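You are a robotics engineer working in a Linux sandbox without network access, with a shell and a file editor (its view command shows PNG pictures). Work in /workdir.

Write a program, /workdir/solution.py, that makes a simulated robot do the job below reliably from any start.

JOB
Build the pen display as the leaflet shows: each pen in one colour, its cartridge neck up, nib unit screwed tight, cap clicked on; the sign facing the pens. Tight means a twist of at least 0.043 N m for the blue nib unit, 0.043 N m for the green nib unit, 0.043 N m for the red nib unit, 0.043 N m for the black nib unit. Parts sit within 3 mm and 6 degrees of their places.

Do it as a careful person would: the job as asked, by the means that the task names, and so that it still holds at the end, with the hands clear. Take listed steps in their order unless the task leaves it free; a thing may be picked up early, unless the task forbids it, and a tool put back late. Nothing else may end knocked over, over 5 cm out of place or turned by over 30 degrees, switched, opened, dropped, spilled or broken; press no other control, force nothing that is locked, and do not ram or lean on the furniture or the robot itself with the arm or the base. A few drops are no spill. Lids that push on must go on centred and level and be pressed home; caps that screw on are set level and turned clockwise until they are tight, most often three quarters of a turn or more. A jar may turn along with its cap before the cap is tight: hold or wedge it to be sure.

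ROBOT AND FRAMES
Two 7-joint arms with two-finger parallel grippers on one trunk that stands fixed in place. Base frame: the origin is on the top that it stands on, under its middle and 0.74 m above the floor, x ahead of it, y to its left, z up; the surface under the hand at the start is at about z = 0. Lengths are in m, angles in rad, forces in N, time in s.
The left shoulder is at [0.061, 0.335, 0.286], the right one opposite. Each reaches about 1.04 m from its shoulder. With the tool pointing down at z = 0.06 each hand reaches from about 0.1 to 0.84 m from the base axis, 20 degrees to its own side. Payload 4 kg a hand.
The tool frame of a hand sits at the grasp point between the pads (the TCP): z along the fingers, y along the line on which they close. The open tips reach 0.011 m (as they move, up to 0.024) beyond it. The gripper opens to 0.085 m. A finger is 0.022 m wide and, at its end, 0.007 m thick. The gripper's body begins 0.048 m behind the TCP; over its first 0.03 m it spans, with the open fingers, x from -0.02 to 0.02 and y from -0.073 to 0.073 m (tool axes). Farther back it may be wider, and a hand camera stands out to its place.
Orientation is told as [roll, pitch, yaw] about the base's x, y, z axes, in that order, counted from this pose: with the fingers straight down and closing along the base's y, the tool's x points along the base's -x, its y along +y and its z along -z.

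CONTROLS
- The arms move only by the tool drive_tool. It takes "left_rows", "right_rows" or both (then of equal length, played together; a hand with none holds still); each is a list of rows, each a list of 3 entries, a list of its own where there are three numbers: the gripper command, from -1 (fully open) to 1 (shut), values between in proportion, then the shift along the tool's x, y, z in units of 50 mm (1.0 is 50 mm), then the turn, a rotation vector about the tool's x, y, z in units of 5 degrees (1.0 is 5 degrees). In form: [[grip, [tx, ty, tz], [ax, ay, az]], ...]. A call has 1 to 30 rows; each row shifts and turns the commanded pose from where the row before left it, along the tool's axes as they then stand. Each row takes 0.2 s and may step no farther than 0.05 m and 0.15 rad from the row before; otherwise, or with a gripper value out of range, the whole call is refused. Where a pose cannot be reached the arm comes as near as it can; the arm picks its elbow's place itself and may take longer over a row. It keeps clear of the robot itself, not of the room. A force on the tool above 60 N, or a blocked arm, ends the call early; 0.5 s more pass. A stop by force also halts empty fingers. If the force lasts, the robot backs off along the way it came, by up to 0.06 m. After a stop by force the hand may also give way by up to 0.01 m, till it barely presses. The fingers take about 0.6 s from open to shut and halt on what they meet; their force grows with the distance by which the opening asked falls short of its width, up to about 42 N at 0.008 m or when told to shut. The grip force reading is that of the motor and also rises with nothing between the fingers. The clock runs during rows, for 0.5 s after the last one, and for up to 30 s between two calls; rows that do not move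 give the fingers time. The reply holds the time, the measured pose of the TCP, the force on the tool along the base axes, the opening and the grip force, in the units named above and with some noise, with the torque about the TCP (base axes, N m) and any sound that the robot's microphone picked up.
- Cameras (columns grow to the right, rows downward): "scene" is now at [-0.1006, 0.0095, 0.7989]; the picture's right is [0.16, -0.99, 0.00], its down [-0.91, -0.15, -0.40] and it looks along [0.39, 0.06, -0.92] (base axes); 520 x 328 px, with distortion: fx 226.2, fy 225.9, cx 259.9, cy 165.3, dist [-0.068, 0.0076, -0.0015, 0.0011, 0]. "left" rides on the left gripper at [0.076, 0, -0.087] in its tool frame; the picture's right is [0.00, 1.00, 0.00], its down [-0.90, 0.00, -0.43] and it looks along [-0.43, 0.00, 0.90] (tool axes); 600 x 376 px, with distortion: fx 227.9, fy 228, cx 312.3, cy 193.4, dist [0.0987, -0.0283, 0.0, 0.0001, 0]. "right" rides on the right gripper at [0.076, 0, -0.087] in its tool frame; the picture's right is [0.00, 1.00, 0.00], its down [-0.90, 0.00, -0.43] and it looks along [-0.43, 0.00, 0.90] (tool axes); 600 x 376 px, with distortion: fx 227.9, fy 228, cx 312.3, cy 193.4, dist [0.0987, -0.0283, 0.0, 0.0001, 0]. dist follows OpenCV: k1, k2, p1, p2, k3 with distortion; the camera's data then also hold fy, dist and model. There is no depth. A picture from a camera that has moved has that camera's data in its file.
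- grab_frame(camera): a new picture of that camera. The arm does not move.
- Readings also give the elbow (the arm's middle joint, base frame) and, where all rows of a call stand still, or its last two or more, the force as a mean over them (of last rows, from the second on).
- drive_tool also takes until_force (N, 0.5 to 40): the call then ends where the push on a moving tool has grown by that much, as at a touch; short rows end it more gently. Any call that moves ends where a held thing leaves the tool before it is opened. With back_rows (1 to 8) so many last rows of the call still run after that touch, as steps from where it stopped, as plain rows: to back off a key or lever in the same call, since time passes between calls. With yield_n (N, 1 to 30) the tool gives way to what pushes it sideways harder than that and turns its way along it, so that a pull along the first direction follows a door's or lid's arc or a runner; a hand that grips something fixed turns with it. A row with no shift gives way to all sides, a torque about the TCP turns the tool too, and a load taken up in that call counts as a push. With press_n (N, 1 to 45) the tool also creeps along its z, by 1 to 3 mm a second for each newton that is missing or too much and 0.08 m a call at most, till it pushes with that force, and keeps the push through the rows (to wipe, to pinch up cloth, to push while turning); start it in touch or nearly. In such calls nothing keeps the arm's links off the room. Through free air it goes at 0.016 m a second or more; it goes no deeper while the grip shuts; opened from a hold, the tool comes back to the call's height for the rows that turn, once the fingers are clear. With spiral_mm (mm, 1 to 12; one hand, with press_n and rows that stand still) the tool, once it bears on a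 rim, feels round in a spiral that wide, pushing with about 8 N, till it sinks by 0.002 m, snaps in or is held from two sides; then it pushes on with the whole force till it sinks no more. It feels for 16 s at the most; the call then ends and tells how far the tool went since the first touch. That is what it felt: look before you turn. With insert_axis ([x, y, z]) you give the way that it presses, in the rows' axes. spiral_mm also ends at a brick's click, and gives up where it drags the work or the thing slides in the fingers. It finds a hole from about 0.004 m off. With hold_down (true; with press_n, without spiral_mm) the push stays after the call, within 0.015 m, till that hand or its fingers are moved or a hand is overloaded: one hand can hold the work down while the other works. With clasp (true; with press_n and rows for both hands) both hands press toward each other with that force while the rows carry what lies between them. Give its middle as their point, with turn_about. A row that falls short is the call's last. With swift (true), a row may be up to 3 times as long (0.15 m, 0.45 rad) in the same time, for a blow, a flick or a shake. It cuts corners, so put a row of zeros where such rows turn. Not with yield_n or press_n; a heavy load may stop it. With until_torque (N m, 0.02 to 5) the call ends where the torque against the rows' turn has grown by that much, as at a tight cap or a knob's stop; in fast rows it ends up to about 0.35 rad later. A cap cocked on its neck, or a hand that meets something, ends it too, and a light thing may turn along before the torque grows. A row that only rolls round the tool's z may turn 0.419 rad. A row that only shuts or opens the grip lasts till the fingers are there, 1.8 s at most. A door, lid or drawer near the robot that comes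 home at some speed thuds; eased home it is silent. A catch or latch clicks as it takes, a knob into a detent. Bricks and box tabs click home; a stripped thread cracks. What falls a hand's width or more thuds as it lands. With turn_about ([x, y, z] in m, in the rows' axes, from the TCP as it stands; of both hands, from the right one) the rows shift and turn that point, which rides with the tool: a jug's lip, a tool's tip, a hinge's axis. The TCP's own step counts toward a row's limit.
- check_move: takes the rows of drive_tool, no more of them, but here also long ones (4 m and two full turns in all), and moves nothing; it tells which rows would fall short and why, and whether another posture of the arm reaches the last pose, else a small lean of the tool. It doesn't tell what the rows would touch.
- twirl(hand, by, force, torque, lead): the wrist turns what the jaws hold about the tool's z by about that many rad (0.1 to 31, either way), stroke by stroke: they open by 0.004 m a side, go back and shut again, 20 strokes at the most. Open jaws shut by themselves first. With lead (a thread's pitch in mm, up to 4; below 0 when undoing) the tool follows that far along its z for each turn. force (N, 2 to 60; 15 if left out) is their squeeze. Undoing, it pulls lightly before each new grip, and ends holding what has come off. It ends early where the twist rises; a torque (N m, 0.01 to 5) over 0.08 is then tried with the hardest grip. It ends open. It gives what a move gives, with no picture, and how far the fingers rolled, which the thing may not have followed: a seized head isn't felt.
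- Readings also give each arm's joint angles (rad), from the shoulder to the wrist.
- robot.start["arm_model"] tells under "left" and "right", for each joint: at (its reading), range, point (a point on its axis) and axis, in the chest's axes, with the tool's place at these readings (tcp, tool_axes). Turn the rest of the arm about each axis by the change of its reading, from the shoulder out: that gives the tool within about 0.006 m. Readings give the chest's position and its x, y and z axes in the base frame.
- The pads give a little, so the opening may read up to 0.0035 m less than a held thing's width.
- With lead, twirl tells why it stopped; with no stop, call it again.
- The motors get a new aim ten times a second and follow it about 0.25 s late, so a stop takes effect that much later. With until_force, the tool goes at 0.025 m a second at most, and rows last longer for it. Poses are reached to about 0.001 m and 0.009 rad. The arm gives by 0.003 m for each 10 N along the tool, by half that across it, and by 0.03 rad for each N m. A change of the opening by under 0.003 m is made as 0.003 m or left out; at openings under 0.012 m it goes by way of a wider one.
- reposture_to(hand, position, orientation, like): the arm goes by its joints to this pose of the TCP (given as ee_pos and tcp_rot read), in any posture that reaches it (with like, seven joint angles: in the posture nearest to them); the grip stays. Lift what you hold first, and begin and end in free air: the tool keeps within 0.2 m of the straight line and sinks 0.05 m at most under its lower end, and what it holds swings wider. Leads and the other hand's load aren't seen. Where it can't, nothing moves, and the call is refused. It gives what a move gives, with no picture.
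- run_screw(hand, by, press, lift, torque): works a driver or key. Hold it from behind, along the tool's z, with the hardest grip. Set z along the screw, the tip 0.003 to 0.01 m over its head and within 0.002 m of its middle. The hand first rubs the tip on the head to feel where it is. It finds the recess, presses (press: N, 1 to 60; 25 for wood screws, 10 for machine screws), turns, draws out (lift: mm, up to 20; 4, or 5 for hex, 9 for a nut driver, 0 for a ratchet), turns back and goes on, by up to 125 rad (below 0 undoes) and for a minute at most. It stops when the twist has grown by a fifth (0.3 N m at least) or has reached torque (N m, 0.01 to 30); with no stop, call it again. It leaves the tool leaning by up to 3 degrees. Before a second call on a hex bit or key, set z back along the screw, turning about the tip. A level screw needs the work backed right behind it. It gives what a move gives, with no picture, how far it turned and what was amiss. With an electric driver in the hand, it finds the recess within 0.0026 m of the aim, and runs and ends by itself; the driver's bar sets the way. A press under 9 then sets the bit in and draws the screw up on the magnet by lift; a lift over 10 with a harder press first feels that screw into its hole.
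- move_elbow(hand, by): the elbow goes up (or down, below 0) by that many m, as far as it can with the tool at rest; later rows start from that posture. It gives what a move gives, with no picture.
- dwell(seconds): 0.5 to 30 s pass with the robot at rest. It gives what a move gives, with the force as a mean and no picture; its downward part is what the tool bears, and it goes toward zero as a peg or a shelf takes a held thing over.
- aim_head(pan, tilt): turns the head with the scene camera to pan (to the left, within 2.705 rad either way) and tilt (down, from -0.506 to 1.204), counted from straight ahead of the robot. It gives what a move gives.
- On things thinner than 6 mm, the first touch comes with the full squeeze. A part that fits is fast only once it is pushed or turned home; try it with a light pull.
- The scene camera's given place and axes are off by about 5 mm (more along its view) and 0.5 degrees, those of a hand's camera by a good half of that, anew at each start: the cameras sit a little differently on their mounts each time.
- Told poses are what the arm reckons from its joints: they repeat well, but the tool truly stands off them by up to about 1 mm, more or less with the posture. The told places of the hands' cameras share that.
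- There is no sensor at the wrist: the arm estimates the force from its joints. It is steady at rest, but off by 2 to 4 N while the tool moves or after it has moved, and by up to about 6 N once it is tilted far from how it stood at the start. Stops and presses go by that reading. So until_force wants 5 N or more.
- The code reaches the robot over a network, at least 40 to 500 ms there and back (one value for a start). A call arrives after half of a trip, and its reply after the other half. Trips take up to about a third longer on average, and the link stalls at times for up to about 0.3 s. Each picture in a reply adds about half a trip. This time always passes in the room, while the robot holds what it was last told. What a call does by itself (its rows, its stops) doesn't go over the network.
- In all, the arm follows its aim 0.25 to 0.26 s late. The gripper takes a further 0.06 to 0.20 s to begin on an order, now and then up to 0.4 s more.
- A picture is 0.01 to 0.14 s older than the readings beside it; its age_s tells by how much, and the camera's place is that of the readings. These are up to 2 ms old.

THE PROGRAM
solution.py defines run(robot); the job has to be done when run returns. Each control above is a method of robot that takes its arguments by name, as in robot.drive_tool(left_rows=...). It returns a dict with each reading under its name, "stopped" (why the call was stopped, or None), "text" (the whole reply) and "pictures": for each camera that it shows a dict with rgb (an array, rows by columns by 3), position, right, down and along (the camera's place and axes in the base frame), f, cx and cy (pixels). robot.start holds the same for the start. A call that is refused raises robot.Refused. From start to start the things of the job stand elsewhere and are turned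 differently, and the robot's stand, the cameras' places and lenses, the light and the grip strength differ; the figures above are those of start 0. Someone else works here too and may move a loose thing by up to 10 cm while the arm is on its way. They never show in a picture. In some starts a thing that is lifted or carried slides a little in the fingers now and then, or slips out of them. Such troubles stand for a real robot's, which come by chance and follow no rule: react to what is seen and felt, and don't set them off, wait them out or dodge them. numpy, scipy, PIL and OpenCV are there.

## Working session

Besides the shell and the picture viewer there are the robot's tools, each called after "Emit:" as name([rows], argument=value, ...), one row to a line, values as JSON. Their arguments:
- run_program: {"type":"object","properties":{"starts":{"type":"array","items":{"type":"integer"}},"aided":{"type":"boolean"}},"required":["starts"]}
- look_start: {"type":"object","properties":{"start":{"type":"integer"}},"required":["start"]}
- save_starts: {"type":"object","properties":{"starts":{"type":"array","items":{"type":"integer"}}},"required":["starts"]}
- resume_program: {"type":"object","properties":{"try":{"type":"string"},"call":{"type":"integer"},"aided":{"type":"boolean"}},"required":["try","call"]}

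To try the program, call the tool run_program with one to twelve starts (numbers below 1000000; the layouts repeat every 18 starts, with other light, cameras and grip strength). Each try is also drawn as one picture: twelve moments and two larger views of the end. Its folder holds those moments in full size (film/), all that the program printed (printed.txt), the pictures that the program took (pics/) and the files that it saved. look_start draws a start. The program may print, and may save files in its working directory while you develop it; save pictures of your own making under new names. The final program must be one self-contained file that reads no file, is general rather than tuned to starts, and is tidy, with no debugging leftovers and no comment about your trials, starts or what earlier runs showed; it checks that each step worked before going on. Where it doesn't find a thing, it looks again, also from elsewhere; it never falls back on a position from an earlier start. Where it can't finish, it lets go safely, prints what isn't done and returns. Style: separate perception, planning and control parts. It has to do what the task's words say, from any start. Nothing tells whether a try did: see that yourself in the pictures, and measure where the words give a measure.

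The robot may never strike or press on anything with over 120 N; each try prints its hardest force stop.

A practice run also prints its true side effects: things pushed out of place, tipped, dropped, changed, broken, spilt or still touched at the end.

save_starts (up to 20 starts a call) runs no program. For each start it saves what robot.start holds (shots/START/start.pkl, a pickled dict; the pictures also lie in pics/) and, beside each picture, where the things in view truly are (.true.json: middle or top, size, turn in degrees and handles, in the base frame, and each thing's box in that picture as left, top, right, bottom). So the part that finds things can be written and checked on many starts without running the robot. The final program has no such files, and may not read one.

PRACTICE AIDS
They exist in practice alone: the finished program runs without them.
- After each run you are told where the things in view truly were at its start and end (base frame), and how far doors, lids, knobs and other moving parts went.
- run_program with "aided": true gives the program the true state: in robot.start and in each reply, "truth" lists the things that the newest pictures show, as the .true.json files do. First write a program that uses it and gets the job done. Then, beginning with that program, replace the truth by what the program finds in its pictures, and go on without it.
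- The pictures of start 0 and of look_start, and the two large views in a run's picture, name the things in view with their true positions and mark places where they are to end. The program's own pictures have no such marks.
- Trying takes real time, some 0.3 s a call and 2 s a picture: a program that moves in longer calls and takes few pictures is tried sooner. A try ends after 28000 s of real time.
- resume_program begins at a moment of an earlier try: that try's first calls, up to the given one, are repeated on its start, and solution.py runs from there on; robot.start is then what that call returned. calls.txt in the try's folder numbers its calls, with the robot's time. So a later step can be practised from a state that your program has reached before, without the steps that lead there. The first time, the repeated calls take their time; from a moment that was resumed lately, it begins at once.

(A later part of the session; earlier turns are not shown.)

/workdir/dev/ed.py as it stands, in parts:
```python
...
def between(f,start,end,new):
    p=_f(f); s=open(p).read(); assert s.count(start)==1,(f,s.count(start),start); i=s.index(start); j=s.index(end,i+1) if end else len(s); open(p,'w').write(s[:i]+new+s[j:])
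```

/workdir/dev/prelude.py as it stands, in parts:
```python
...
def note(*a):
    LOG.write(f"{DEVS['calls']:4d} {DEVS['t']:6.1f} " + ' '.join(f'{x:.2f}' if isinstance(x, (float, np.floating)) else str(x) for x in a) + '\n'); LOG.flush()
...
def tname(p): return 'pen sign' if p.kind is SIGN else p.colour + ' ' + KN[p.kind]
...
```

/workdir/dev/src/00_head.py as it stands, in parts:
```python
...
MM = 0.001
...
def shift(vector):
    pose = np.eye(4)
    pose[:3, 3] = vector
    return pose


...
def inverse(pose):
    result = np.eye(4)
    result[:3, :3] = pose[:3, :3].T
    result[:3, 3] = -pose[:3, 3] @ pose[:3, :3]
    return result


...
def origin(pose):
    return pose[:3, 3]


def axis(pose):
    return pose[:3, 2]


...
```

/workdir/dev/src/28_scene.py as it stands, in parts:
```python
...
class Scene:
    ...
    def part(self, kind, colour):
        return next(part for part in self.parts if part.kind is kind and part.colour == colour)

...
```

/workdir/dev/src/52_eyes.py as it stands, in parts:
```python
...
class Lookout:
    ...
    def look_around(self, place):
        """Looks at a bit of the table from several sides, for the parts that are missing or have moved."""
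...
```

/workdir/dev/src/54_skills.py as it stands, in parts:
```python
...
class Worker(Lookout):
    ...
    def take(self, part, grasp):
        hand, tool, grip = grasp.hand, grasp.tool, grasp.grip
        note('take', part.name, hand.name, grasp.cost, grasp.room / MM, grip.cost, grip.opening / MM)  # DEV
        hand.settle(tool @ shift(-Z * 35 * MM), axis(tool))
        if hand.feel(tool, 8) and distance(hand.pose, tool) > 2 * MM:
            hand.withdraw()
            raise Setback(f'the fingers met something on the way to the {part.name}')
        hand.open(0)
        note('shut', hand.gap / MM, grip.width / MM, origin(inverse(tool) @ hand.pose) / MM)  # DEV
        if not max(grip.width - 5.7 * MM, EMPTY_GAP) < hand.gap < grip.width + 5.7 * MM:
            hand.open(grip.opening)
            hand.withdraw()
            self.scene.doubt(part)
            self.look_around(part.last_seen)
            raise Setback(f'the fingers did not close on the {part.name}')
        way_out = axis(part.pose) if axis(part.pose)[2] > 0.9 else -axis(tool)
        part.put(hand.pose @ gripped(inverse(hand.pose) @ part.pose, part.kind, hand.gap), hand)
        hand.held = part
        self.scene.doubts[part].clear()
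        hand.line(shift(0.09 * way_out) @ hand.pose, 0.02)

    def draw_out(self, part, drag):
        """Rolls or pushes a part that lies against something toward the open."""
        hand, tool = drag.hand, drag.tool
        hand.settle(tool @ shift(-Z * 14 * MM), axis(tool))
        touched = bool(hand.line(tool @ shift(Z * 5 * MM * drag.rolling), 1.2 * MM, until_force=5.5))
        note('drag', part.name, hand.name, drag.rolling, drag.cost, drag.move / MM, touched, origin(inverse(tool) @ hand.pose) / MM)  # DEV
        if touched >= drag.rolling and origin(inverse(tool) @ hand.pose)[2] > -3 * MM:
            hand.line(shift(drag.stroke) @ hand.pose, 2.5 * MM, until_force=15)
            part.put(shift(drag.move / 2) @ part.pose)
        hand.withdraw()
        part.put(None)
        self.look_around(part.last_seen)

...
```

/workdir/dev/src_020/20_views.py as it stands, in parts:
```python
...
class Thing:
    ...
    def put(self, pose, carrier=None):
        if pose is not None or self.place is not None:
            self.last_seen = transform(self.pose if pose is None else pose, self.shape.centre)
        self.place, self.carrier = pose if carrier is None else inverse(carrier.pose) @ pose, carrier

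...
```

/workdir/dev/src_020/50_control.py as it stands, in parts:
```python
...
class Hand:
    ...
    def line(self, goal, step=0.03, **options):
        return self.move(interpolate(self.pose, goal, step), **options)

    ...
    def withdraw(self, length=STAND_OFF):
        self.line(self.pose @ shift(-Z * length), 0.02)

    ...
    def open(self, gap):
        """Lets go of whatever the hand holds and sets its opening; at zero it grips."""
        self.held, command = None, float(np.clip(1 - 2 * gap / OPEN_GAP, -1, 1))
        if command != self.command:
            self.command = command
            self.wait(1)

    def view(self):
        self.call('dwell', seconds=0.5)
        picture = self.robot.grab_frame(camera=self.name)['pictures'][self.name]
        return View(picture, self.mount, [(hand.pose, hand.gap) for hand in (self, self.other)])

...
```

```bash
cd /workdir; cat dev/rv.py dev/lg.sh dev/sm.sh dev/ed.py dev/prelude.py dev/build.py; ls runs | tail -30; df -h . | tail -1
```

```text
"""run viewer helpers"""
exec(open('/workdir/dev/lib.py').read())
class H:
    def can_follow(s,p): return True
    def __init__(s,name,pose,gap,joints,model):
        s.name,s.pose,s.gap,s.joints=name,pose,gap,joints; s.side=1 if name=='left' else -1; s.held=None
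        s.arm=Arm(model['arm_model'][name],np.array(model['chest position'])); s.home=pose_along([.33,s.side*.3,.36],-Z,X)
class Run:
    def __init__(s,name):
        s.dir=f'/workdir/runs/{name}'; s.st=pickle.load(open(s.dir+'/state.pkl','rb')); s.V={v[0]:v for v in s.st['views']}
    def scene(s,call,state=None):
        _,cam,pic,hands,snap=s.V[call]; snap=state or snap
        sc=Scene(); hs={n:H(n,*v,s.st['model']) for n,v in hands.items()}; by={t.name:t for t in sc.things}; by.update(hs)
        for n,(place,carrier,seen) in snap['things'].items(): by[n].place,by[n].carrier,by[n].last_seen=place,by.get(carrier),seen
        for n,h in hs.items(): h.held=by.get(snap['hands'][n][3]); h.other=hs['left' if n=='right' else 'right']
        sc.hands=hs; sc.by=by; sc.truth=snap['truth']; return sc
    def view(s,call):
        _,cam,pic,hands,snap=s.V[call]
        F=sorted(glob.glob(s.dir+'/pics/*.png'),key=lambda f:int(os.path.basename(f).split('_')[0])); n0=os.path.basename(F[0]).split('_')[0]
        F=[f for f in F if not os.path.basename(f).startswith('000_')][-len(s.V):]; f=[F[sorted(s.V).index(call)]]; assert cam in f[0]
        rgb=cv2.imread(f[0])[:,:,::-1].copy(); m=Mount(); m.correction,m.calibrated=s.st['views'][-1][4]['hands'][cam][:2]
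        o='left' if cam=='right' else 'right'
        v=View({**pic,'rgb':rgb},m,[hands[cam][:2],hands[o][:2]]); v.rgb=rgb; v.cam=cam; v.call=call; return v
    def show(s,call,at=None,size=60,sc=5,items=None,after=False):
        v=s.view(call); S=s.scene(call,s.st['states'][min(k for k in s.st['states'] if k>=call)] if after else None)
        if items is None: items=[(t.shape,t.pose) for t in S.known() if t.shape is not MAST and (t.centre-v.eye)@axis(v.pose)>0.05]
        im=draw(v,items,sc)
        if at is not None:
            P=S.by[at].centre if isinstance(at,str) and S.by[at].place is not None else S.by[at].last_seen if isinstance(at,str) else at
            x,y=np.clip(v.project(P),size,[600-size,376-size]).astype(int); im=im[(y-size)*sc:(y+size)*sc,(x-size)*sc:(x+size)*sc]
        return label(im,f'{call} {v.cam}')
if __name__=='__main__' and len(sys.argv)>2 and sys.argv[0].endswith('rv.py'):
    r=Run(sys.argv[1]); at=None if sys.argv[2]=='-' else sys.argv[2]; calls=[int(a) for a in sys.argv[3:]]
    calls=[min(r.V,key=lambda k:(abs(k-c),k)) for c in calls]
    sheet([r.show(c,at,sc=4,size=55) if at else r.show(c,sc=1 if len(calls)>4 else 2 if len(calls)<3 else 1) for c in calls],4 if at else 3 if len(calls)>2 else 1)
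#!/bin/bash
# lg.sh RUN from to [pattern to drop]
awk -v a=${2:-0} -v b=${3:-99999} '$1+0>=a && $1+0<=b && $2 ~ /^[0-9.]+$/' /workdir/runs/$1/log.txt | grep -Ev "${4:-settle|follow|move_elbow}" | sed -E 's/ +/ /g; s/\[ /[/g; s/ \]/]/g' | cut -c1-${W:-150}
#!/bin/bash
# sm.sh RUN : condensed story
awk '$2 ~ /^[0-9.]+$/' /workdir/runs/$1/log.txt | sed -E 's/ +/ /g; s/\[ /[/g; s/ \]/]/g; s/^ //' | python3 -c "
import sys,re
out=[];last=None
for l in sys.stdin:
    w=l.split(); c=w[0]; k=w[2] if len(w)>2 else ''
    def nm(i):
        return w[i][:3]+('.'+{'barrel':'B','cartridge':'c','nib':'N','cap':'C','ink':'I','sign':'S'}.get(w[i+1],'?'))
    if k=='==' and w[3]!='check':
        if nm(3)!=last: out.append('\n'*('cartridge' not in l and 'barrel' not in l and 0)+'|'+c+' '+nm(3))
        last=nm(3)
    elif k=='take': out.append('T'+('' if nm(3)==last else '('+nm(3)+')')+('' if float(w[-3])>1.5 else '~'+w[-3]))
    elif k=='drag': out.append(('R' if 'True' in w[5:8][:3] and w[[i for i,x in enumerate(w) if x in('left','right')][0]+1]=='True' else 'P')+c)
    elif k=='PRINT': out.append('<'+c+' '+' '.join(w[4:])[:70]+'>')
    elif k=='spiral': out.append('sp')
    elif k=='inspect': out.append('i')
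    elif k=='lowered': out.append('l')
    elif k=='corner': out.append('k')
    elif k=='pressed': out.append('p')
    elif k=='twirl': out.append('t')
    elif k=='==': out.append('|chk'); last=None
    elif k=='board': out.append('BOARD'+c)
    elif k=='!' and 'check' not in l and 'reposture' not in l and 'move_elbow' not in l and 'snap' not in l and 'sank' not in l: out.append('!'+c+' '+' '.join(w[3:])[:${W:-50}]+';')
s=' '.join(out)
s=re.sub(r'(<\d+ ([^>]*)>)( <\d+ \2>)+',r'\1*',s); s=re.sub(r'(?<=[ilTtkp]) (?=[ilTtkp](?: |$))','',s)
s=re.sub(r'\|\d+ \w+\.\w (Til|Tiil|Tilp|Tiilp|Tiiltt+|Tiltt+) (?=\|)','. ',s)
s=re.sub(r'the (\w+) (barrel|cartridge|nib unit|cap|ink bottle|sign) ','',s); print(s)"
import glob as _g
def _f(f): return _g.glob('/workdir/dev/src/'+f.replace('.py','')+'*')[0]
def sub(f,old,new):
    p=_f(f); s=open(p).read(); assert s.count(old)==1,(f,s.count(old),old[:80]); open(p,'w').write(s.replace(old,new))
def between(f,start,end,new):
    p=_f(f); s=open(p).read(); assert s.count(start)==1,(f,s.count(start),start); i=s.index(start); j=s.index(end,i+1) if end else len(s); open(p,'w').write(s[:i]+new+s[j:])

# ---------------------------------------------------------------- development hooks
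import pickle, time, os, traceback
np.set_printoptions(suppress=True, precision=2, linewidth=200)
cv2.setNumThreads(1)
LOG = open('log.txt', 'w'); DEVS = dict(calls=0, t=0.0, truth={}, views=[], states={}, job=None, t0=time.time())
KN = {BARREL: 'pen barrel', CARTRIDGE: 'ink cartridge', NIB: 'nib unit', CAP: 'pen cap', BOTTLE: 'ink bottle'}
def note(*a):
    LOG.write(f"{DEVS['calls']:4d} {DEVS['t']:6.1f} " + ' '.join(f'{x:.2f}' if isinstance(x, (float, np.floating)) else str(x) for x in a) + '\n'); LOG.flush()
_print = print
def print(*a):
    note("PRINT", *a)
    if not a[0].startswith("Setback"): _print(*a)
def tname(p): return 'pen sign' if p.kind is SIGN else p.colour + ' ' + KN[p.kind]
def part_error(part, pose):
    t = DEVS['truth'].get(tname(part)); c = transform(pose, part.shape.centre)
    return f'at {c * 1000} tilt {angle_between(axis(pose), Z) / DEG:.0f}' + (f" err {(c - t['centre']) * 1000} tt {t['tilt']}" if t else '')
def place_change(a, b):
    return f'd{(origin(b) - origin(a)) / MM} r{rotation_of(b @ inverse(a)) / DEG}'
def note_reply(hand, control, reply):
    extra = [l for l in reply['text'].split('\n') if 'heard' in l or 'out of reach' in l]
    st = reply['stopped']
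    if extra or control in ('reposture_to', 'move_elbow') or (st and 'as much as was asked' not in st and 'twist' not in st):
        note('  !', hand.name, control, (st or '')[:160], [e[-110:] for e in extra], *([hand.joints, hand.other.joints] if 'reach' in str(extra) and control == 'drive_tool' else []))
def snapshot(job):
    sc = job.scene
    return dict(things={t.name: (t.place, getattr(t.carrier, 'name', None), t.last_seen) for t in sc.things},
                hands={h.name: (h.mount.correction, h.mount.calibrated, h.command, h.held and h.held.name) for h in job.worker.hands},
                stage={p.name: v for p, v in job.stage.items()}, tried={p.name: list(v) for p, v in job.worker.tried.items()}, clicked=[p.name for p in job.worker.clicked], delivered=[p.name for p in sc.delivered], home=job.worker.board_home, truth=dict(DEVS['truth']))
def restore(job, st):
    by = {t.name: t for t in job.scene.things}; by.update({h.name: h for h in job.worker.hands})
    for n, (place, carrier, seen) in st['things'].items():
        by[n].place, by[n].carrier, by[n].last_seen = place, by.get(carrier), seen
    for n, (c, cal, cmd, held) in st['hands'].items():
        h = by[n]; h.mount.correction, h.mount.calibrated, h.command, h.held = c, cal, cmd, by.get(held)
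    job.stage.update({by[n]: v for n, v in (st.get('stage') or {**dict.fromkeys(st['fastened'], FASTENED), **dict.fromkeys(st['done'], DONE)}).items()}); job.worker.tried.update({by[n]: v for n, v in st.get('tried', {}).items()}); DEVS['truth'].update(st['truth'])
    job.worker.board_home = st.get('home', job.scene.board.pose)
    job.worker.clicked = {by[n] for n in st.get('clicked', ())}; job.scene.delivered = {by[n] for n in st.get('delivered', ())}
def dump():
    pickle.dump({k: DEVS[k] for k in ('views', 'states', 'model')}, open('state.pkl', 'wb'))
def checkpoint(job):
    DEVS['states'][DEVS['calls']] = snapshot(job); dump()
    if STOP and STOP(job): raise SystemExit
def resumed(job):
    DEVS['job'] = job
    if RESUME:
        restore(job, pickle.load(open(RESUME[0], 'rb'))['states'][RESUME[1]]); DEVS['calls'] = RESUME[1]
    return bool(RESUME)
class watched:
    def __init__(self, robot):
        self.robot, self.start, self.Refused = robot, dict(robot.start), robot.Refused
        if RESUME:
            m = pickle.load(open(RESUME[0], 'rb'))['model']
            for k in m: self.start.setdefault(k, m[k])
        DEVS['model'] = {k: v for k, v in self.start.items() if k not in ('pictures', 'truth')}
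    def __getattr__(self, name):
        def call(**k):
            r = getattr(self.robot, name)(**k); DEVS['calls'] += 1; DEVS['t'] = r.get('time_s', DEVS['t'])
            for t in r.get('truth', ()): DEVS['truth'][t['name']] = t
            if name == 'grab_frame':
                job = DEVS['job']; pic = {a: b for a, b in r['pictures'][k['camera']].items() if a != 'rgb'}
                DEVS['views'].append((DEVS['calls'], k['camera'], pic, {h.name: (h.pose, h.gap, h.joints) for h in job.worker.hands}, snapshot(job)))
            return r
        return call
_run = run
def run(robot):
    try: _run(robot)
    except SystemExit: pass
    except Exception: note(traceback.format_exc()); raise
    finally: dump(); note('real', time.time() - DEVS['t0'], 'cpu', time.process_time())
"""build.py final | dev [run call] [--stop expr]"""
import glob,sys
src=''.join(open(f).read() for f in sorted(glob.glob('/workdir/dev/src/*.py')))
a=sys.argv[1:]
if a[0]=='final':
    out=''.join(l for l in src.splitlines(True) if not l.rstrip().endswith('# DEV'))
else:
    stop='None'
    if '--stop' in a: i=a.index('--stop'); stop='lambda job: '+a[i+1]; a=a[:i]
    res=(glob.glob(f'/workdir/runs/{a[1]}*')[0]+'/state.pkl',int(a[2])) if len(a)>1 else None
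    out=src+f'\nRESUME={res!r}\nSTOP={stop}\n'+open('/workdir/dev/prelude.py').read()
compile(out,'solution.py','exec'); open('/workdir/solution.py','w').write(out); print(len(out.splitlines()),'lines')
019_start27
019_start31
019_start32
019_start33
019_start34
019_start35
019_start37
020_start40
020_start43
020_start45
020_start46
020_start47
020_start48
020_start49
020_start51
020_start52
020_start53
020_start55
021_start43
021_start45
021_start46
021_start53
021_start54
021_start55
021_start56
021_start57
021_start59
021_start60
021_start62
021_start68
/dev/vda        252G  5.1G   77G   7% /
```

```bash
cd /workdir; export OMP_NUM_THREADS=1 OPENBLAS_NUM_THREADS=1; bash dev/sm.sh 021_start45; bash dev/lg.sh 021_start45 600 1000 'settle|follow|move_elbow|check' | head -90
```

```text
. . . . |chk . . . . |chk . |550 red.N T~1.25 iilttt |632 blu.N BOARD648 Tiiilttt |761 gre.N T(pur.I) <820 was not where it had been seen.> BOARD833 BOARD867 R906 R946 R989 <1038 called for another approach.> <1070 was not where it had been seen.> R1090 R1146 <1194 called for another approach.> <1225 was not where it had been seen.> R1247 <1296 called for another approach.> <1327 was not where it had been seen.> <1340 called for another approach.>* R1401 R1441 R1483 R1526 R1568 R1625 <1660 called for another approach.> <1692 was not where it had been seen.> R1730 R1773 R1815 <1849 called for another approach.> <1881 was not where it had been seen.> <1883 done: blue nib unit, green nib unit, red nib unit, black nib unit, blu>
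 601 1006.8 inspect red nib unit 0.73 d[-0.24 -0.2 0.78] r[0.04 1.97 0.] at [328.44 17.83 277.1] tilt 45 err [-0.56 -0.17 -0.9] tt 44
 605 1011.9 inspect2 0.70 d[-0. -0.91 -0.01] r[1.46 0. -0.05] d[0.68 0. 0.2] r[0. -0.2 0.05]
 611 1019.9 barrel 0.73 [-0.44 -0.39 -0.01]
 611 1019.9 hover left [0.28 0.21 0.24]
 611 1019.9 own view 0.82 [-0.5 1.53] d[-1.16 -0.33 -0.05] r[1.68 -0.82 -0.01]
 616 1027.3 lowered red nib unit [0. 0. 0.] [0.54 -0.84 5.63]
 618 1030.2 == red nib unit 4
 622 1033.3 barrel 0.62 [-0.9 -0.45 0.]
 622 1033.3 hover left [-0.22 -0.26 0.15]
 629 1105.2 twirl 17.98 None 19.00 [0.96 1.78 1.65]
 630 1127.3 twirl 0.73 the twist at the wrist rose to the torque asked for 19.00 [1.16 1.58 1.65]
 631 1139.0 twirl 0.16 the twist at the wrist rose to the torque asked for 19.00 [1.16 1.38 1.35]
 632 1140.5 == blue nib unit 1
 648 1173.3 board right 11.20 [21.11 -21.32 0.] [20.3 -21. -0.2]
 667 1197.2 found blue nib unit 0.59 at [174.6 -247.4 6.1] tilt 102 err [0.6 -0.4 0.1] tt 99
 667 1197.2 == blue nib unit 2
 676 1210.2 confirm blue nib unit 2 0.58 True at [174.9 -247.03 6.19] tilt 102 err [0.9 -0.03 0.19] tt 99
 677 1210.2 take blue nib unit right 2.65 3.62 1.80 33.20
 683 1220.3 shut 17.30 17.20 [-0.15 -0.25 0.01]
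 684 1222.0 == blue nib unit 3
 691 1231.1 inspect blue nib unit 0.63 d[-0.53 0.14 -1.23] r[-0.09 -0.39 -0.3] at [307.45 7.45 251.7] tilt 111 err [-0.55 -1.55 0.7] tt 107
 703 1248.8 shut 12.20 12.40 [0.03 -0.18 0.41]
 705 1251.7 == blue nib unit 4
 714 1263.4 inspect blue nib unit 0.65 d[-0.25 0.18 0.13] r[-0.09 0.59 0.01] at [329.62 18.1 277.58] tilt 45 err [-1.38 -0.9 -0.42] tt 43
 718 1268.5 inspect2 0.65 d[-0. -1.05 -0.02] r[2.06 0. -0.02] d[0.04 -0. -0.13] r[0. -0.06 0.03]
 724 1276.1 barrel 0.70 [-0.38 -0.48 0.03]
 724 1276.1 hover left [-0.78 -0.08 -0.3]
 724 1276.1 own view 0.60 [-1.04 3.86] d[-3.02 -0.71 0.05] r[2.1 -4.05 0.02]
 730 1285.2 inspect blue nib unit 0.68 d[-0.4 0.01 0.] r[0.06 -0.24 -0.] at [328.46 17.6 278.28] tilt 45 err [-0.54 -0.4 -0.72] tt 43
 734 1290.3 inspect2 0.67 d[-0. -0.18 -0.01] r[1.24 0. -0.01] d[-0.24 0. -0.01] r[0. -0.11 0.01]
 740 1298.5 barrel 0.73 [-0.57 -0.19 -0.01]
 740 1298.5 hover left [-0.42 0.67 0.33]
 740 1298.5 own view 0.37 [-1.12 2.14] d[-1.71 -0.75 0.09] r[1.77 -3.05 0.01]
 745 1305.8 lowered blue nib unit [0. 0. 0.] [-0.23 0.27 7.11]
 747 1308.6 == blue nib unit 5
 751 1311.3 barrel 0.83 [-1.04 0.35 -0.]
 751 1311.3 hover left [-0.46 0.8 -0.03]
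 758 1383.7 twirl 17.98 None 19.00 [0.71 0.68 1.45]
 759 1405.9 twirl 0.73 the twist at the wrist rose to the torque asked for 19.00 [0.11 -0.72 1.05]
 760 1417.5 twirl 0.04 the twist at the wrist rose to the torque asked for 19.00 [0.01 -1.12 0.75]
 761 1419.0 == green nib unit 1
 777 1472.9 confirm purple ink bottle 2 0.63 True at [365.24 -253. 41.38] tilt 0 err [0.24 -1. 0.38] tt 0
 778 1472.9 take purple ink bottle right 0.01 4.00 0.00 40.00
 784 1482.9 shut 25.50 26.00 [-0.18 -0.02 -1.04]
 785 1484.7 == green nib unit 2
 792 1498.5 == green nib unit 3
 801 1540.6 confirm green nib unit 2 0.23 False at [392.9 -289.26 6.48] tilt 101 err [-0.1 -0.26 -0.52] tt 98
 820 1566.5 found green nib unit 0.43 at [393.93 -289.18 7.93] tilt 106 err [0.93 -0.18 0.93] tt 98
 820 1566.5 PRINT Setback: the green nib unit was not where it had been seen.
 820 1566.5 == green nib unit 4
 833 1613.8 board right 11.20 [-37.1 14.96 0.] [-36.9 14.5 0.]
 854 1644.6 found green nib unit 0.64 at [393.8 -289.54 6.29] tilt 104 err [-0.2 0.46 0.29] tt 100
 854 1644.6 == green nib unit 5
 867 1691.2 board right 11.20 [-22.84 19.45 0.] [-23.3 20.3 0.]
 888 1721.9 found green nib unit 0.47 at [393.41 -289.67 6.26] tilt 102 err [-0.59 0.33 0.26] tt 100
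 888 1721.9 == green nib unit 6
 900 1770.0 confirm green nib unit 2 0.45 True at [392.27 -289.77 6.59] tilt 104 err [-1.73 0.23 0.59] tt 100
 906 1808.8 drag green nib unit left True 27.96 [-4. -0.04 -0.] False [0.69 -0.25 3.63]
 929 1843.8 found green nib unit 0.62 at [393.68 -289.49 5.77] tilt 104 err [-0.32 0.51 -0.23] tt 100
 929 1843.8 == green nib unit 7
 940 1894.0 confirm green nib unit 2 0.39 True at [392.46 -289.52 6.86] tilt 103 err [-1.54 0.48 0.86] tt 100
 946 1932.5 drag green nib unit left True 28.38 [-4. -0.08 -0.] False [-1.09 0.16 5.08]
 971 1970.5 found green nib unit 0.61 at [393.78 -289.6 5.71] tilt 103 err [-0.22 0.4 -0.29] tt 100
 971 1970.5 == green nib unit 8
 983 2025.6 confirm green nib unit 2 0.51 True at [390.73 -287.35 7.96] tilt 103 err [-3.27 2.65 1.96] tt 100
 989 2062.9 drag green nib unit left True 18.85 [-7.96 -0.83 -0.] False [-0.11 -0.27 4.88]
```

```bash
cd /workdir; bash dev/sm.sh 021_start46; bash dev/lg.sh 021_start46 860 1700 'settle|follow|move_elbow|check|==' | head -120
```

```text
. . . . |chk . . . . |chk |480 blu.N Tiiilllllllllllll <596 did not go in.> illllllttt . |728 gre.N BOARD744 TTiilttt |868 red.N P887 R923 R958 R994 R1031 P1068 R1105 R1142 R1177 R1213 R1247 R1283 R1320 R1357 R1395 R1432 R1466 R1501 R1537 R1571 R1607 R1640 Tiilttt |chk . |1830 bla.C Tiillp |1914 blu.C T~0.74 Tiilp . |chk . . |chk |2251 tea.S Tikkl |chk <2309 display is built.>
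 865 1683.8 twirl 17.98 None 19.10 [0.52 1.05 1.89]
 866 1707.1 twirl 1.17 the twist at the wrist rose to the torque asked for 19.10 [0.32 1.25 0.99]
 867 1718.5 twirl 0.04 the twist at the wrist rose to the torque asked for 19.10 [0.02 1.05 0.89]
 880 1760.3 confirm red nib unit 2 0.65 True at [426.41 -218.9 6.04] tilt 101 err [0.41 0.1 0.04] tt 99
 887 1788.2 drag red nib unit right False 8.50 [-11.8 2.19 -0.] False [0.35 -0.34 0.94]
 907 1819.0 found red nib unit 0.68 at [411.25 -215.91 6.42] tilt 100 err [1.25 1.09 0.42] tt 99
 917 1859.8 confirm red nib unit 2 0.71 True at [411.03 -216.13 6.18] tilt 100 err [1.03 0.87 0.18] tt 99
 923 1887.4 drag red nib unit right True 9.10 [-0.99 -7.94 -0.] True [-0.74 0.53 0.82]
 943 1916.6 found red nib unit 0.63 at [411.21 -215.91 6.09] tilt 101 err [1.21 1.09 0.09] tt 99
 952 1953.3 confirm red nib unit 2 0.66 True at [411.54 -216.14 6.42] tilt 100 err [1.54 0.86 0.42] tt 99
 958 1983.5 drag red nib unit right True 9.67 [-1.07 -7.93 -0.] True [-0.39 0.55 0.54]
 977 2009.9 found red nib unit 0.64 at [410.84 -215.91 6.73] tilt 103 err [0.84 1.09 0.73] tt 99
 988 2050.3 confirm red nib unit 2 0.72 True at [410.38 -216.14 6.13] tilt 100 err [0.38 0.86 0.13] tt 99
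 994 2078.0 drag red nib unit right True 9.68 [-0.89 -7.95 -0.] True [0.79 -0.24 1.44]
1013 2105.1 found red nib unit 0.62 at [411.05 -216.01 5.65] tilt 102 err [1.05 0.99 -0.35] tt 99
1023 2142.6 confirm red nib unit 2 0.68 True at [411.08 -215.72 6.56] tilt 102 err [1.08 1.28 0.56] tt 99
1031 2174.3 drag red nib unit right True 9.94 [-0.98 -7.94 -0.] True [0.54 -0.13 2.26]
1051 2203.3 found red nib unit 0.65 at [411.37 -216.19 6.06] tilt 100 err [1.37 0.81 0.06] tt 99
1062 2244.1 confirm red nib unit 2 0.70 True at [410.58 -216.57 6.42] tilt 101 err [0.58 0.43 0.42] tt 99
1068 2269.1 drag red nib unit right False 8.74 [11.91 -1.44 0.] False [-0.1 0.43 0.13]
1088 2300.4 found red nib unit 0.59 at [422.3 -211.58 6.69] tilt 99 err [1.3 0.42 0.69] tt 99
1099 2330.0 confirm red nib unit 2 0.53 True at [421.61 -211.9 9.45] tilt 100 err [0.61 0.1 3.45] tt 99
1105 2353.6 drag red nib unit right True 9.29 [2.08 -11.82 -0.] False [-0.26 0.49 5.7]
1124 2380.1 found black cap 0.58 at [372.3 -303.09 21.2] tilt 92
1124 2380.1 found red nib unit 0.65 at [423.14 -210.87 6.] tilt 100 err [1.14 1.13 -0.] tt 99
1136 2421.0 confirm red nib unit 2 0.68 True at [423.07 -210.79 6.12] tilt 101 err [1.07 1.21 0.12] tt 99
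1142 2445.0 drag red nib unit right True 9.97 [1.25 -7.9 -0.] True [-0.06 0.46 0.58]
1162 2474.6 found red nib unit 0.60 at [424.14 -211.01 6.11] tilt 99 err [1.14 0.99 0.11] tt 99
1171 2498.5 confirm red nib unit 2 0.64 True at [424.08 -211.25 6.12] tilt 100 err [1.08 0.75 0.12] tt 99
1177 2518.4 drag red nib unit right True 8.70 [1.98 -11.84 -0.] True [1.15 -0.98 1.76]
1197 2548.1 found red nib unit 0.59 at [423.96 -211.11 6.07] tilt 99 err [0.96 0.89 0.07] tt 99
1206 2577.7 confirm red nib unit 2 0.72 True at [424.23 -210.77 7.15] tilt 99 err [1.23 1.23 1.15] tt 99
1213 2603.0 drag red nib unit right True 10.57 [1.08 -7.93 -0.] True [-0.21 -0.99 3.14]
1232 2629.2 found red nib unit 0.62 at [424.37 -211.03 6.22] tilt 98 err [1.37 0.97 0.22] tt 99
1241 2658.5 confirm red nib unit 2 0.73 True at [424.21 -211.03 7.13] tilt 101 err [1.21 0.97 1.13] tt 99
1247 2683.3 drag red nib unit right True 10.64 [1.13 -7.92 -0.] True [0.23 -0.57 1.48]
1266 2709.4 found red nib unit 0.59 at [424.51 -210.94 6.32] tilt 98 err [1.51 1.06 0.32] tt 99
1277 2745.5 confirm red nib unit 2 0.68 True at [424.45 -211.18 5.66] tilt 99 err [1.45 0.82 -0.34] tt 99
1283 2771.2 drag red nib unit right True 9.41 [1.66 -11.88 -0.] True [-0.17 -0.65 1.69]
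1303 2801.8 found red nib unit 0.65 at [424.34 -210.64 6.7] tilt 101 err [1.34 1.36 0.7] tt 99
1313 2838.1 confirm red nib unit 2 0.69 True at [423.81 -211.16 6.58] tilt 102 err [0.81 0.84 0.58] tt 99
1320 2868.3 drag red nib unit right True 10.96 [1.7 -11.88 -0.] False [-0.17 0.53 3.92]
1340 2899.5 found red nib unit 0.62 at [424.73 -211.08 6.75] tilt 98 err [1.73 0.92 0.75] tt 99
1350 2938.4 confirm red nib unit 2 0.65 True at [424.59 -211.27 5.38] tilt 100 err [1.59 0.73 -0.62] tt 99
1357 2964.8 drag red nib unit right True 9.85 [1.87 -11.85 -0.] True [-0.24 -0.58 2.21]
1377 2993.6 found red nib unit 0.63 at [424.28 -210.99 6.76] tilt 99 err [1.28 1.01 0.76] tt 99
1389 3032.5 confirm red nib unit 2 0.63 True at [424.64 -210.9 6.15] tilt 98 err [1.64 1.1 0.15] tt 99
1395 3058.7 drag red nib unit right True 11.79 [1.48 -11.91 -0.] True [1.18 1.26 2.24]
1415 3089.3 found red nib unit 0.60 at [424.29 -212.02 5.7] tilt 100 err [0.29 0.98 -0.3] tt 99
1426 3126.6 confirm red nib unit 2 0.70 True at [424.5 -211.76 5.86] tilt 101 err [0.5 1.24 -0.14] tt 99
1432 3153.9 drag red nib unit right True 10.57 [0.59 -7.98 -0.] True [-1.21 -0.77 2.21]
1451 3182.5 found red nib unit 0.68 at [425.15 -218.31 6.04] tilt 100 err [1.15 0.69 0.04] tt 98
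1460 3203.4 confirm red nib unit 2 0.70 True at [425.07 -218.04 5.94] tilt 100 err [1.07 0.96 -0.06] tt 98
1466 3215.1 drag red nib unit right True 4.99 [0.47 -7.99 -0.] True [-0.51 -0.23 -11.45]
1484 3239.8 found red nib unit 0.67 at [424.91 -218.4 6.27] tilt 101 err [0.91 0.6 0.27] tt 98
1494 3265.7 confirm red nib unit 2 0.64 True at [424.77 -217.81 5.13] tilt 102 err [0.77 1.19 -0.87] tt 98
1501 3281.1 drag red nib unit right True 5.70 [1.15 -11.94 -0.] True [0.15 -0.86 0.09]
1521 3311.9 found red nib unit 0.67 at [425.19 -218.85 6.34] tilt 100 err [1.19 0.15 0.34] tt 99
1530 3334.8 confirm red nib unit 2 0.66 True at [424.86 -217.76 6.06] tilt 101 err [0.86 1.24 0.06] tt 99
1537 3352.3 drag red nib unit right True 5.83 [0.81 -11.97 -0.] True [0.97 -0.08 1.6]
1556 3379.6 found red nib unit 0.69 at [425.23 -218.64 6.02] tilt 100 err [1.23 0.36 0.02] tt 99
1565 3402.3 confirm red nib unit 2 0.66 True at [424.89 -217.75 6.28] tilt 101 err [0.89 1.25 0.28] tt 99
1571 3419.5 drag red nib unit right True 6.39 [0.48 -7.99 -0.] True [0.22 0.27 1.67]
1591 3448.0 found red nib unit 0.73 at [426.16 -224.38 6.25] tilt 100 err [1.16 0.62 0.25] tt 98
1601 3477.2 confirm red nib unit 2 0.72 True at [426.03 -224.32 6.13] tilt 100 err [1.03 0.68 0.13] tt 98
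1607 3488.6 drag red nib unit right True 3.52 [0.9 -7.95 -0.] True [-0.36 -0.66 -11.71]
1625 3512.5 found red nib unit 0.74 at [425.92 -224.33 5.94] tilt 100 err [0.92 0.67 -0.06] tt 98
1634 3527.9 confirm red nib unit 2 0.73 True at [426.31 -224.34 5.71] tilt 100 err [1.31 0.66 -0.29] tt 98
1640 3540.5 drag red nib unit right True 3.71 [0.95 -7.94 -0.] True [-0.45 -0.31 2.1]
1659 3566.3 found red nib unit 0.74 at [427.11 -230.04 6.59] tilt 100 err [1.11 0.96 0.59] tt 98
1668 3583.4 confirm red nib unit 2 0.76 True at [426.87 -230.8 5.61] tilt 99 err [0.87 0.2 -0.39] tt 98
1670 3587.0 take red nib unit right 5.75 2.26 4.18 28.20
1676 3596.4 shut 17.20 17.20 [-0.22 0.08 -0.]
1683 3607.7 inspect red nib unit 0.54 d[-1.52 0.06 -2.83] r[-0.03 0.43 0.18] at [353.96 1.73 256.3] tilt 101 err [-1.04 -1.27 1.3] tt 101
1695 3628.4 shut 12.50 12.40 [0.47 -0.14 0.47]
```

```bash
cd /workdir; export OMP_NUM_THREADS=1 OPENBLAS_NUM_THREADS=1; python dev/rv.py 021_start46 "red nib unit" 878 880 1169 1171 1460 1530 1634 1668; cp pics/a.png pics/b.png; python dev/rv.py 021_start45 "green nib unit" 799 801 854 888 898 900 940 983
```

```text
(no output)
```

View /workdir/pics/b.png

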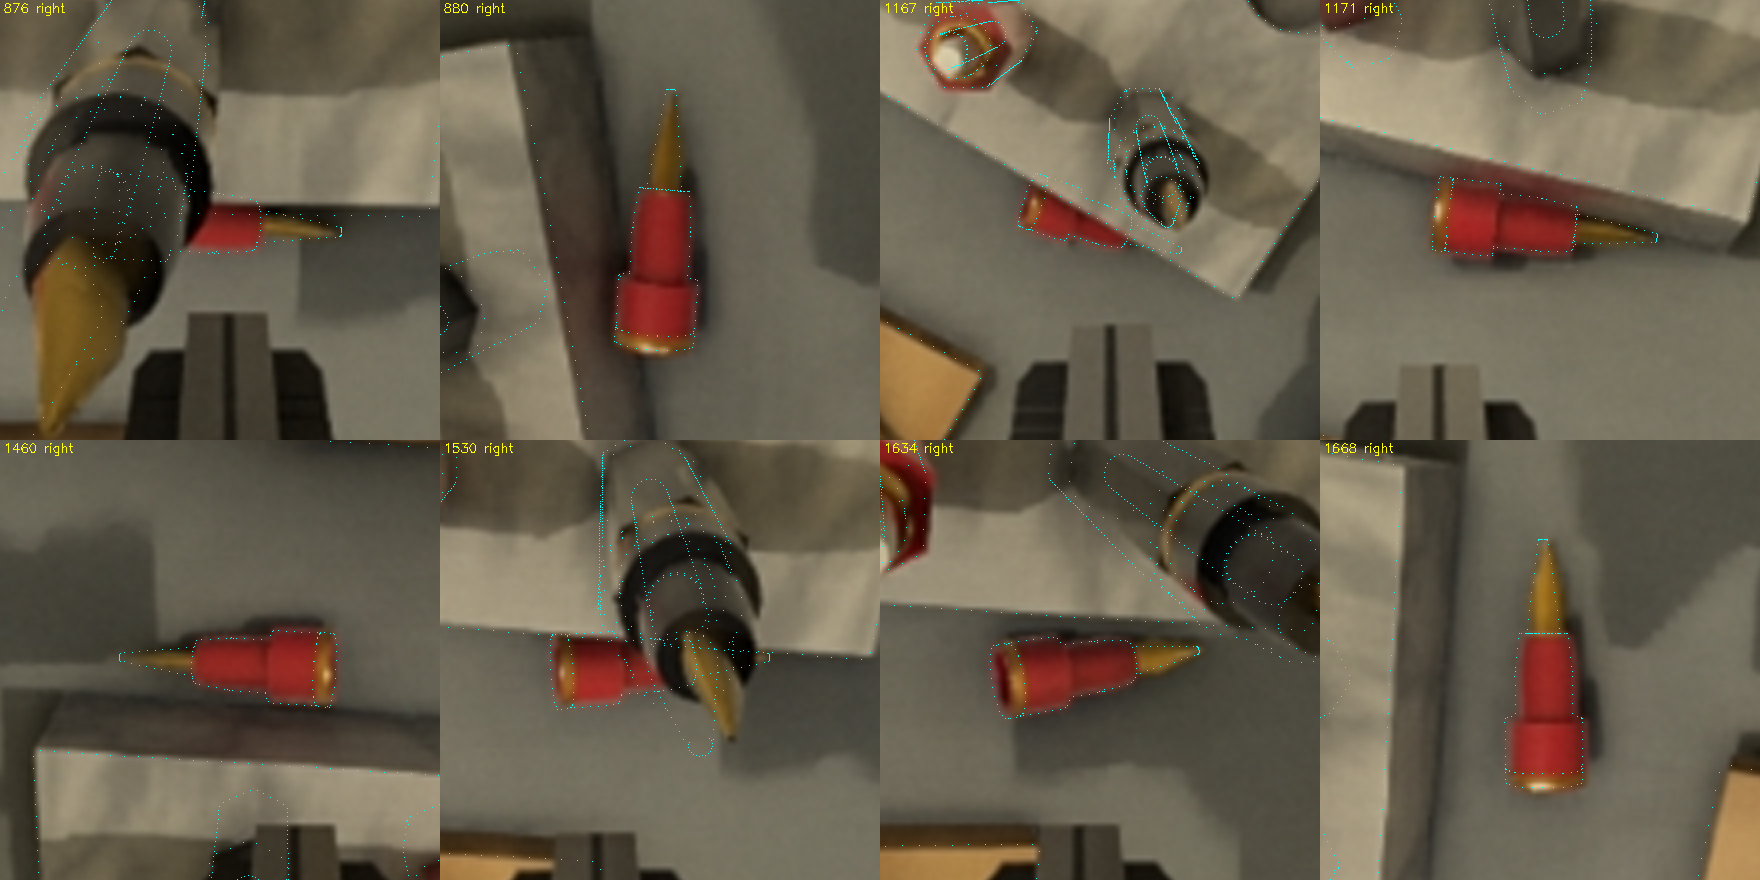

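View /workdir/pics/a.png

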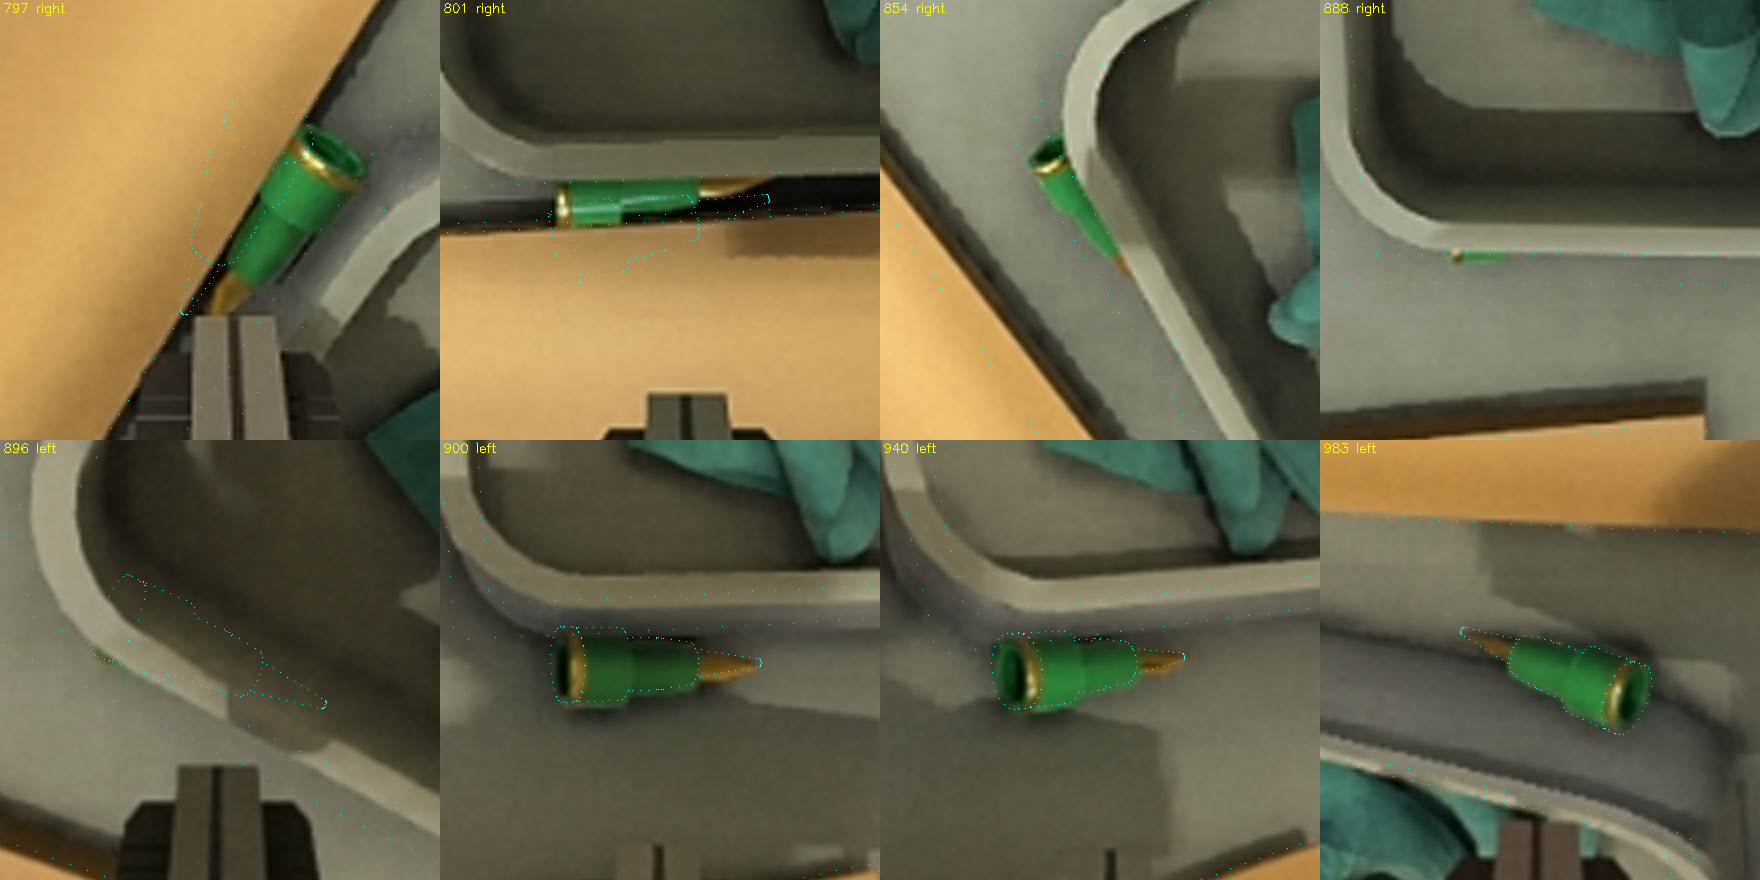

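```bash
cd /workdir; cp -r dev/src dev/src_021; grep -n "==" runs/021_start46/log.txt | awk '$2>860 && $2<1000 || $1+0>0' | sed -n 1,0p; grep "== red nib" runs/021_start46/log.txt | head -4
python - <<'E'
exec(open('/workdir/dev/ed.py').read())
between('54_skills','        touched = bool(hand.line(tool @ shift(Z * 5 * MM','        hand.withdraw()\n        part.put(None)\n        self.look_around(part.last_seen)\n\n    def shift_board','''        def state(what):  # DEV
            hand.view(); note(what, origin(inverse(tool) @ hand.pose) / MM, np.array(hand.readings[hand.name + '_wrist_force']) @ tool[:3, :3], DEVS['truth'][tname(part)]['centre'])  # DEV
        note('tool', axis(tool), drag.stroke @ tool[:3, :3] / MM)  # DEV
        state('before')  # DEV
        touched = bool(hand.line(tool @ shift(Z * 8 * MM * drag.rolling), 1.2 * MM, until_force=5.5))
        note('drag', part.name, hand.name, drag.rolling, drag.cost, drag.move / MM, touched, origin(inverse(tool) @ hand.pose) / MM)  # DEV
        state('touch')  # DEV
        if drag.rolling:
            hand.line(hand.pose @ shift(Z * 2.5 * MM))
            state('deeper')  # DEV
        if touched >= drag.rolling and origin(inverse(tool) @ hand.pose)[2] > -3 * MM:
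            hand.line(shift(drag.stroke) @ hand.pose, 2.5 * MM, until_force=15)
            state('stroked')  # DEV
            part.put(shift(drag.move / 2) @ part.pose)
''')
E
python dev/build.py dev 021_start46 907 --stop "DEVS['calls']>1120 or job.scene.part(NIB,'red').carrier is not None"
```

```text
44: 154  267.7 == blue barrel 1
 868 1720.2 == red nib unit 1
 907 1819.0 == red nib unit 2
 943 1916.6 == red nib unit 3
 977 2009.9 == red nib unit 4
2619 lines
```

Emit:
resume_program(try="021_start46", call=907, aided=true)

```text
start 46: the program ran to its end; ended at 2052 s after 110 calls; force stops 0; side effects: fp nib red is still touched; picture: runs/022_start46/film.png
truly, at the start (base frame, m): pen stand middle [0.345, -0.144, 0.015], turned -1.0 degrees; blue pen barrel middle [0.335, 0.155, 0.049], turned -90.0 degrees; green pen barrel middle [0.335, 0.255, 0.049], turned -90.0 degrees; red pen barrel middle [0.335, 0.105, 0.049], turned -90.0 degrees; red ink cartridge middle [0.283, 0.255, 0.043], turned -90.0 degrees; black pen barrel middle [0.335, 0.205, 0.049], turned -90.0 degrees; purple ink bottle middle [0.376, -0.51, 0.016], turned 1.0 degrees; orange ink bottle middle [0.398, -0.322, 0.041], turned 23.0 degrees; pen sign middle [0.393, 0.18, 0.061], turned -90.0 degrees; blue nib unit middle [0.27, -0.483, 0.006], turned 59.0 degrees; blue pen cap middle [0.33, -0.346, 0.021], turned -142.0 degrees; green nib unit middle [0.29, -0.232, 0.014], turned 110.0 degrees; green pen cap middle [0.31, -0.301, 0.021], turned -121.0 degrees; red nib unit middle [0.426, -0.219, 0.006], turned -121.0 degrees; red pen cap middle [0.299, -0.392, 0.021], turned -97.0 degrees; black nib unit middle [0.317, -0.457, 0.016], turned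 -132.0 degrees
truly, at the end (base frame, m): pen stand middle [0.345, -0.144, 0.015], turned -1.0 degrees; blue pen barrel middle [0.272, -0.172, 0.051], turned -66.0 degrees; green pen barrel middle [0.32, -0.173, 0.051], turned -126.0 degrees; red pen barrel middle [0.368, -0.175, 0.051], turned -61.0 degrees; red ink cartridge middle [0.369, -0.175, 0.071], turned -60.0 degrees; black pen barrel middle [0.416, -0.175, 0.051], turned -66.0 degrees; purple ink bottle middle [0.376, -0.511, 0.016], turned 2.0 degrees; orange ink bottle middle [0.395, -0.351, 0.041], turned 24.0 degrees; pen sign middle [0.393, 0.18, 0.061], turned -90.0 degrees; blue nib unit middle [0.272, -0.172, 0.112], turned 128.0 degrees; blue pen cap middle [0.329, -0.374, 0.021], turned -142.0 degrees; green nib unit middle [0.32, -0.173, 0.112], turned -14.0 degrees; green pen cap middle [0.308, -0.33, 0.021], turned -121.0 degrees; red nib unit middle [0.424, -0.258, 0.093], turned 82.0 degrees; red pen cap middle [0.297, -0.421, 0.021], turned -96.0 degrees; black nib unit middle [0.416, -0.175, 0.112], turned -52.0 degrees
```

```bash
cd /workdir; bash dev/lg.sh 022_start46 0 9999 'settle|follow|move_elbow|check|=='; tail -1 runs/022_start46/log.txt
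```

```text
 917 1860.0 confirm red nib unit 2 0.72 True at [410.86 -215.9 6.37] tilt 101 err [0.86 1.1 0.37] tt 99
 922 1886.0 tool [0.04 0.34 -0.94] [15.52 0. -2.74]
 924 1887.4 before [0.35 0.26 -14.49] [0.58 1.18 0.85] [0.41, -0.217, 0.006]
 925 1891.9 drag red nib unit right True 9.27 [-1.04 -7.93 -0.] True [-0.16 0.8 0.7]
 927 1893.4 touch [-0.17 0.71 0.71] [1. 0.17 -0.26] [0.41, -0.217, 0.007]
 930 1896.4 deeper [-0.28 0.53 1.07] [1.19 1.05 -4.8] [0.41, -0.217, 0.006]
 933 1900.5 stroked [14.81 0.72 -0.59] [0.37 1.53 -3.11] [0.41, -0.223, 0.008]
 953 1932.2 found red nib unit 0.68 at [412.55 -221.31 6.27] tilt 101 err [0.55 0.69 0.27] tt 98
 965 1961.6 confirm red nib unit 2 0.72 True at [411.96 -221.64 7.26] tilt 102 err [-0.04 0.36 1.26] tt 98
 970 1971.7 tool [0.05 0.34 -0.94] [-23.28 -0. -4.1]
 972 1973.1 before [0.81 0.43 -14.16] [-2.62 -1.44 1.81] [0.412, -0.222, 0.006]
 973 1977.9 drag red nib unit right True 5.26 [-1.83 -11.86 -0.] True [0.51 0.13 1.91]
 975 1979.3 touch [0.49 0.03 1.9] [-1.9 0.09 -0.37] [0.411, -0.222, 0.007]
 978 1982.4 deeper [1.2 -0.5 2.37] [-1.16 -1.3 -4.79] [0.411, -0.222, 0.007]
 981 1987.1 stroked [-22.39 -0.35 -0.79] [-0.64 -0.77 -4.81] [0.41, -0.231, 0.009]
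 999 2012.5 found red nib unit 0.72 at [411.85 -233.14 6.22] tilt 100 err [0.85 0.86 0.22] tt 98
1009 2037.5 confirm red nib unit 2 0.67 True at [411.93 -233.52 5.69] tilt 100 err [0.93 0.48 -0.31] tt 98
1010 2037.5 take red nib unit right 6.32 1.99 4.10 24.20
1016 2049.8 shut 16.80 17.20 [-0.48 -0.45 0.98]
1017 2051.8 real 2302.31 cpu 66.15
1017 2051.8 real 2302.31 cpu 66.15
```

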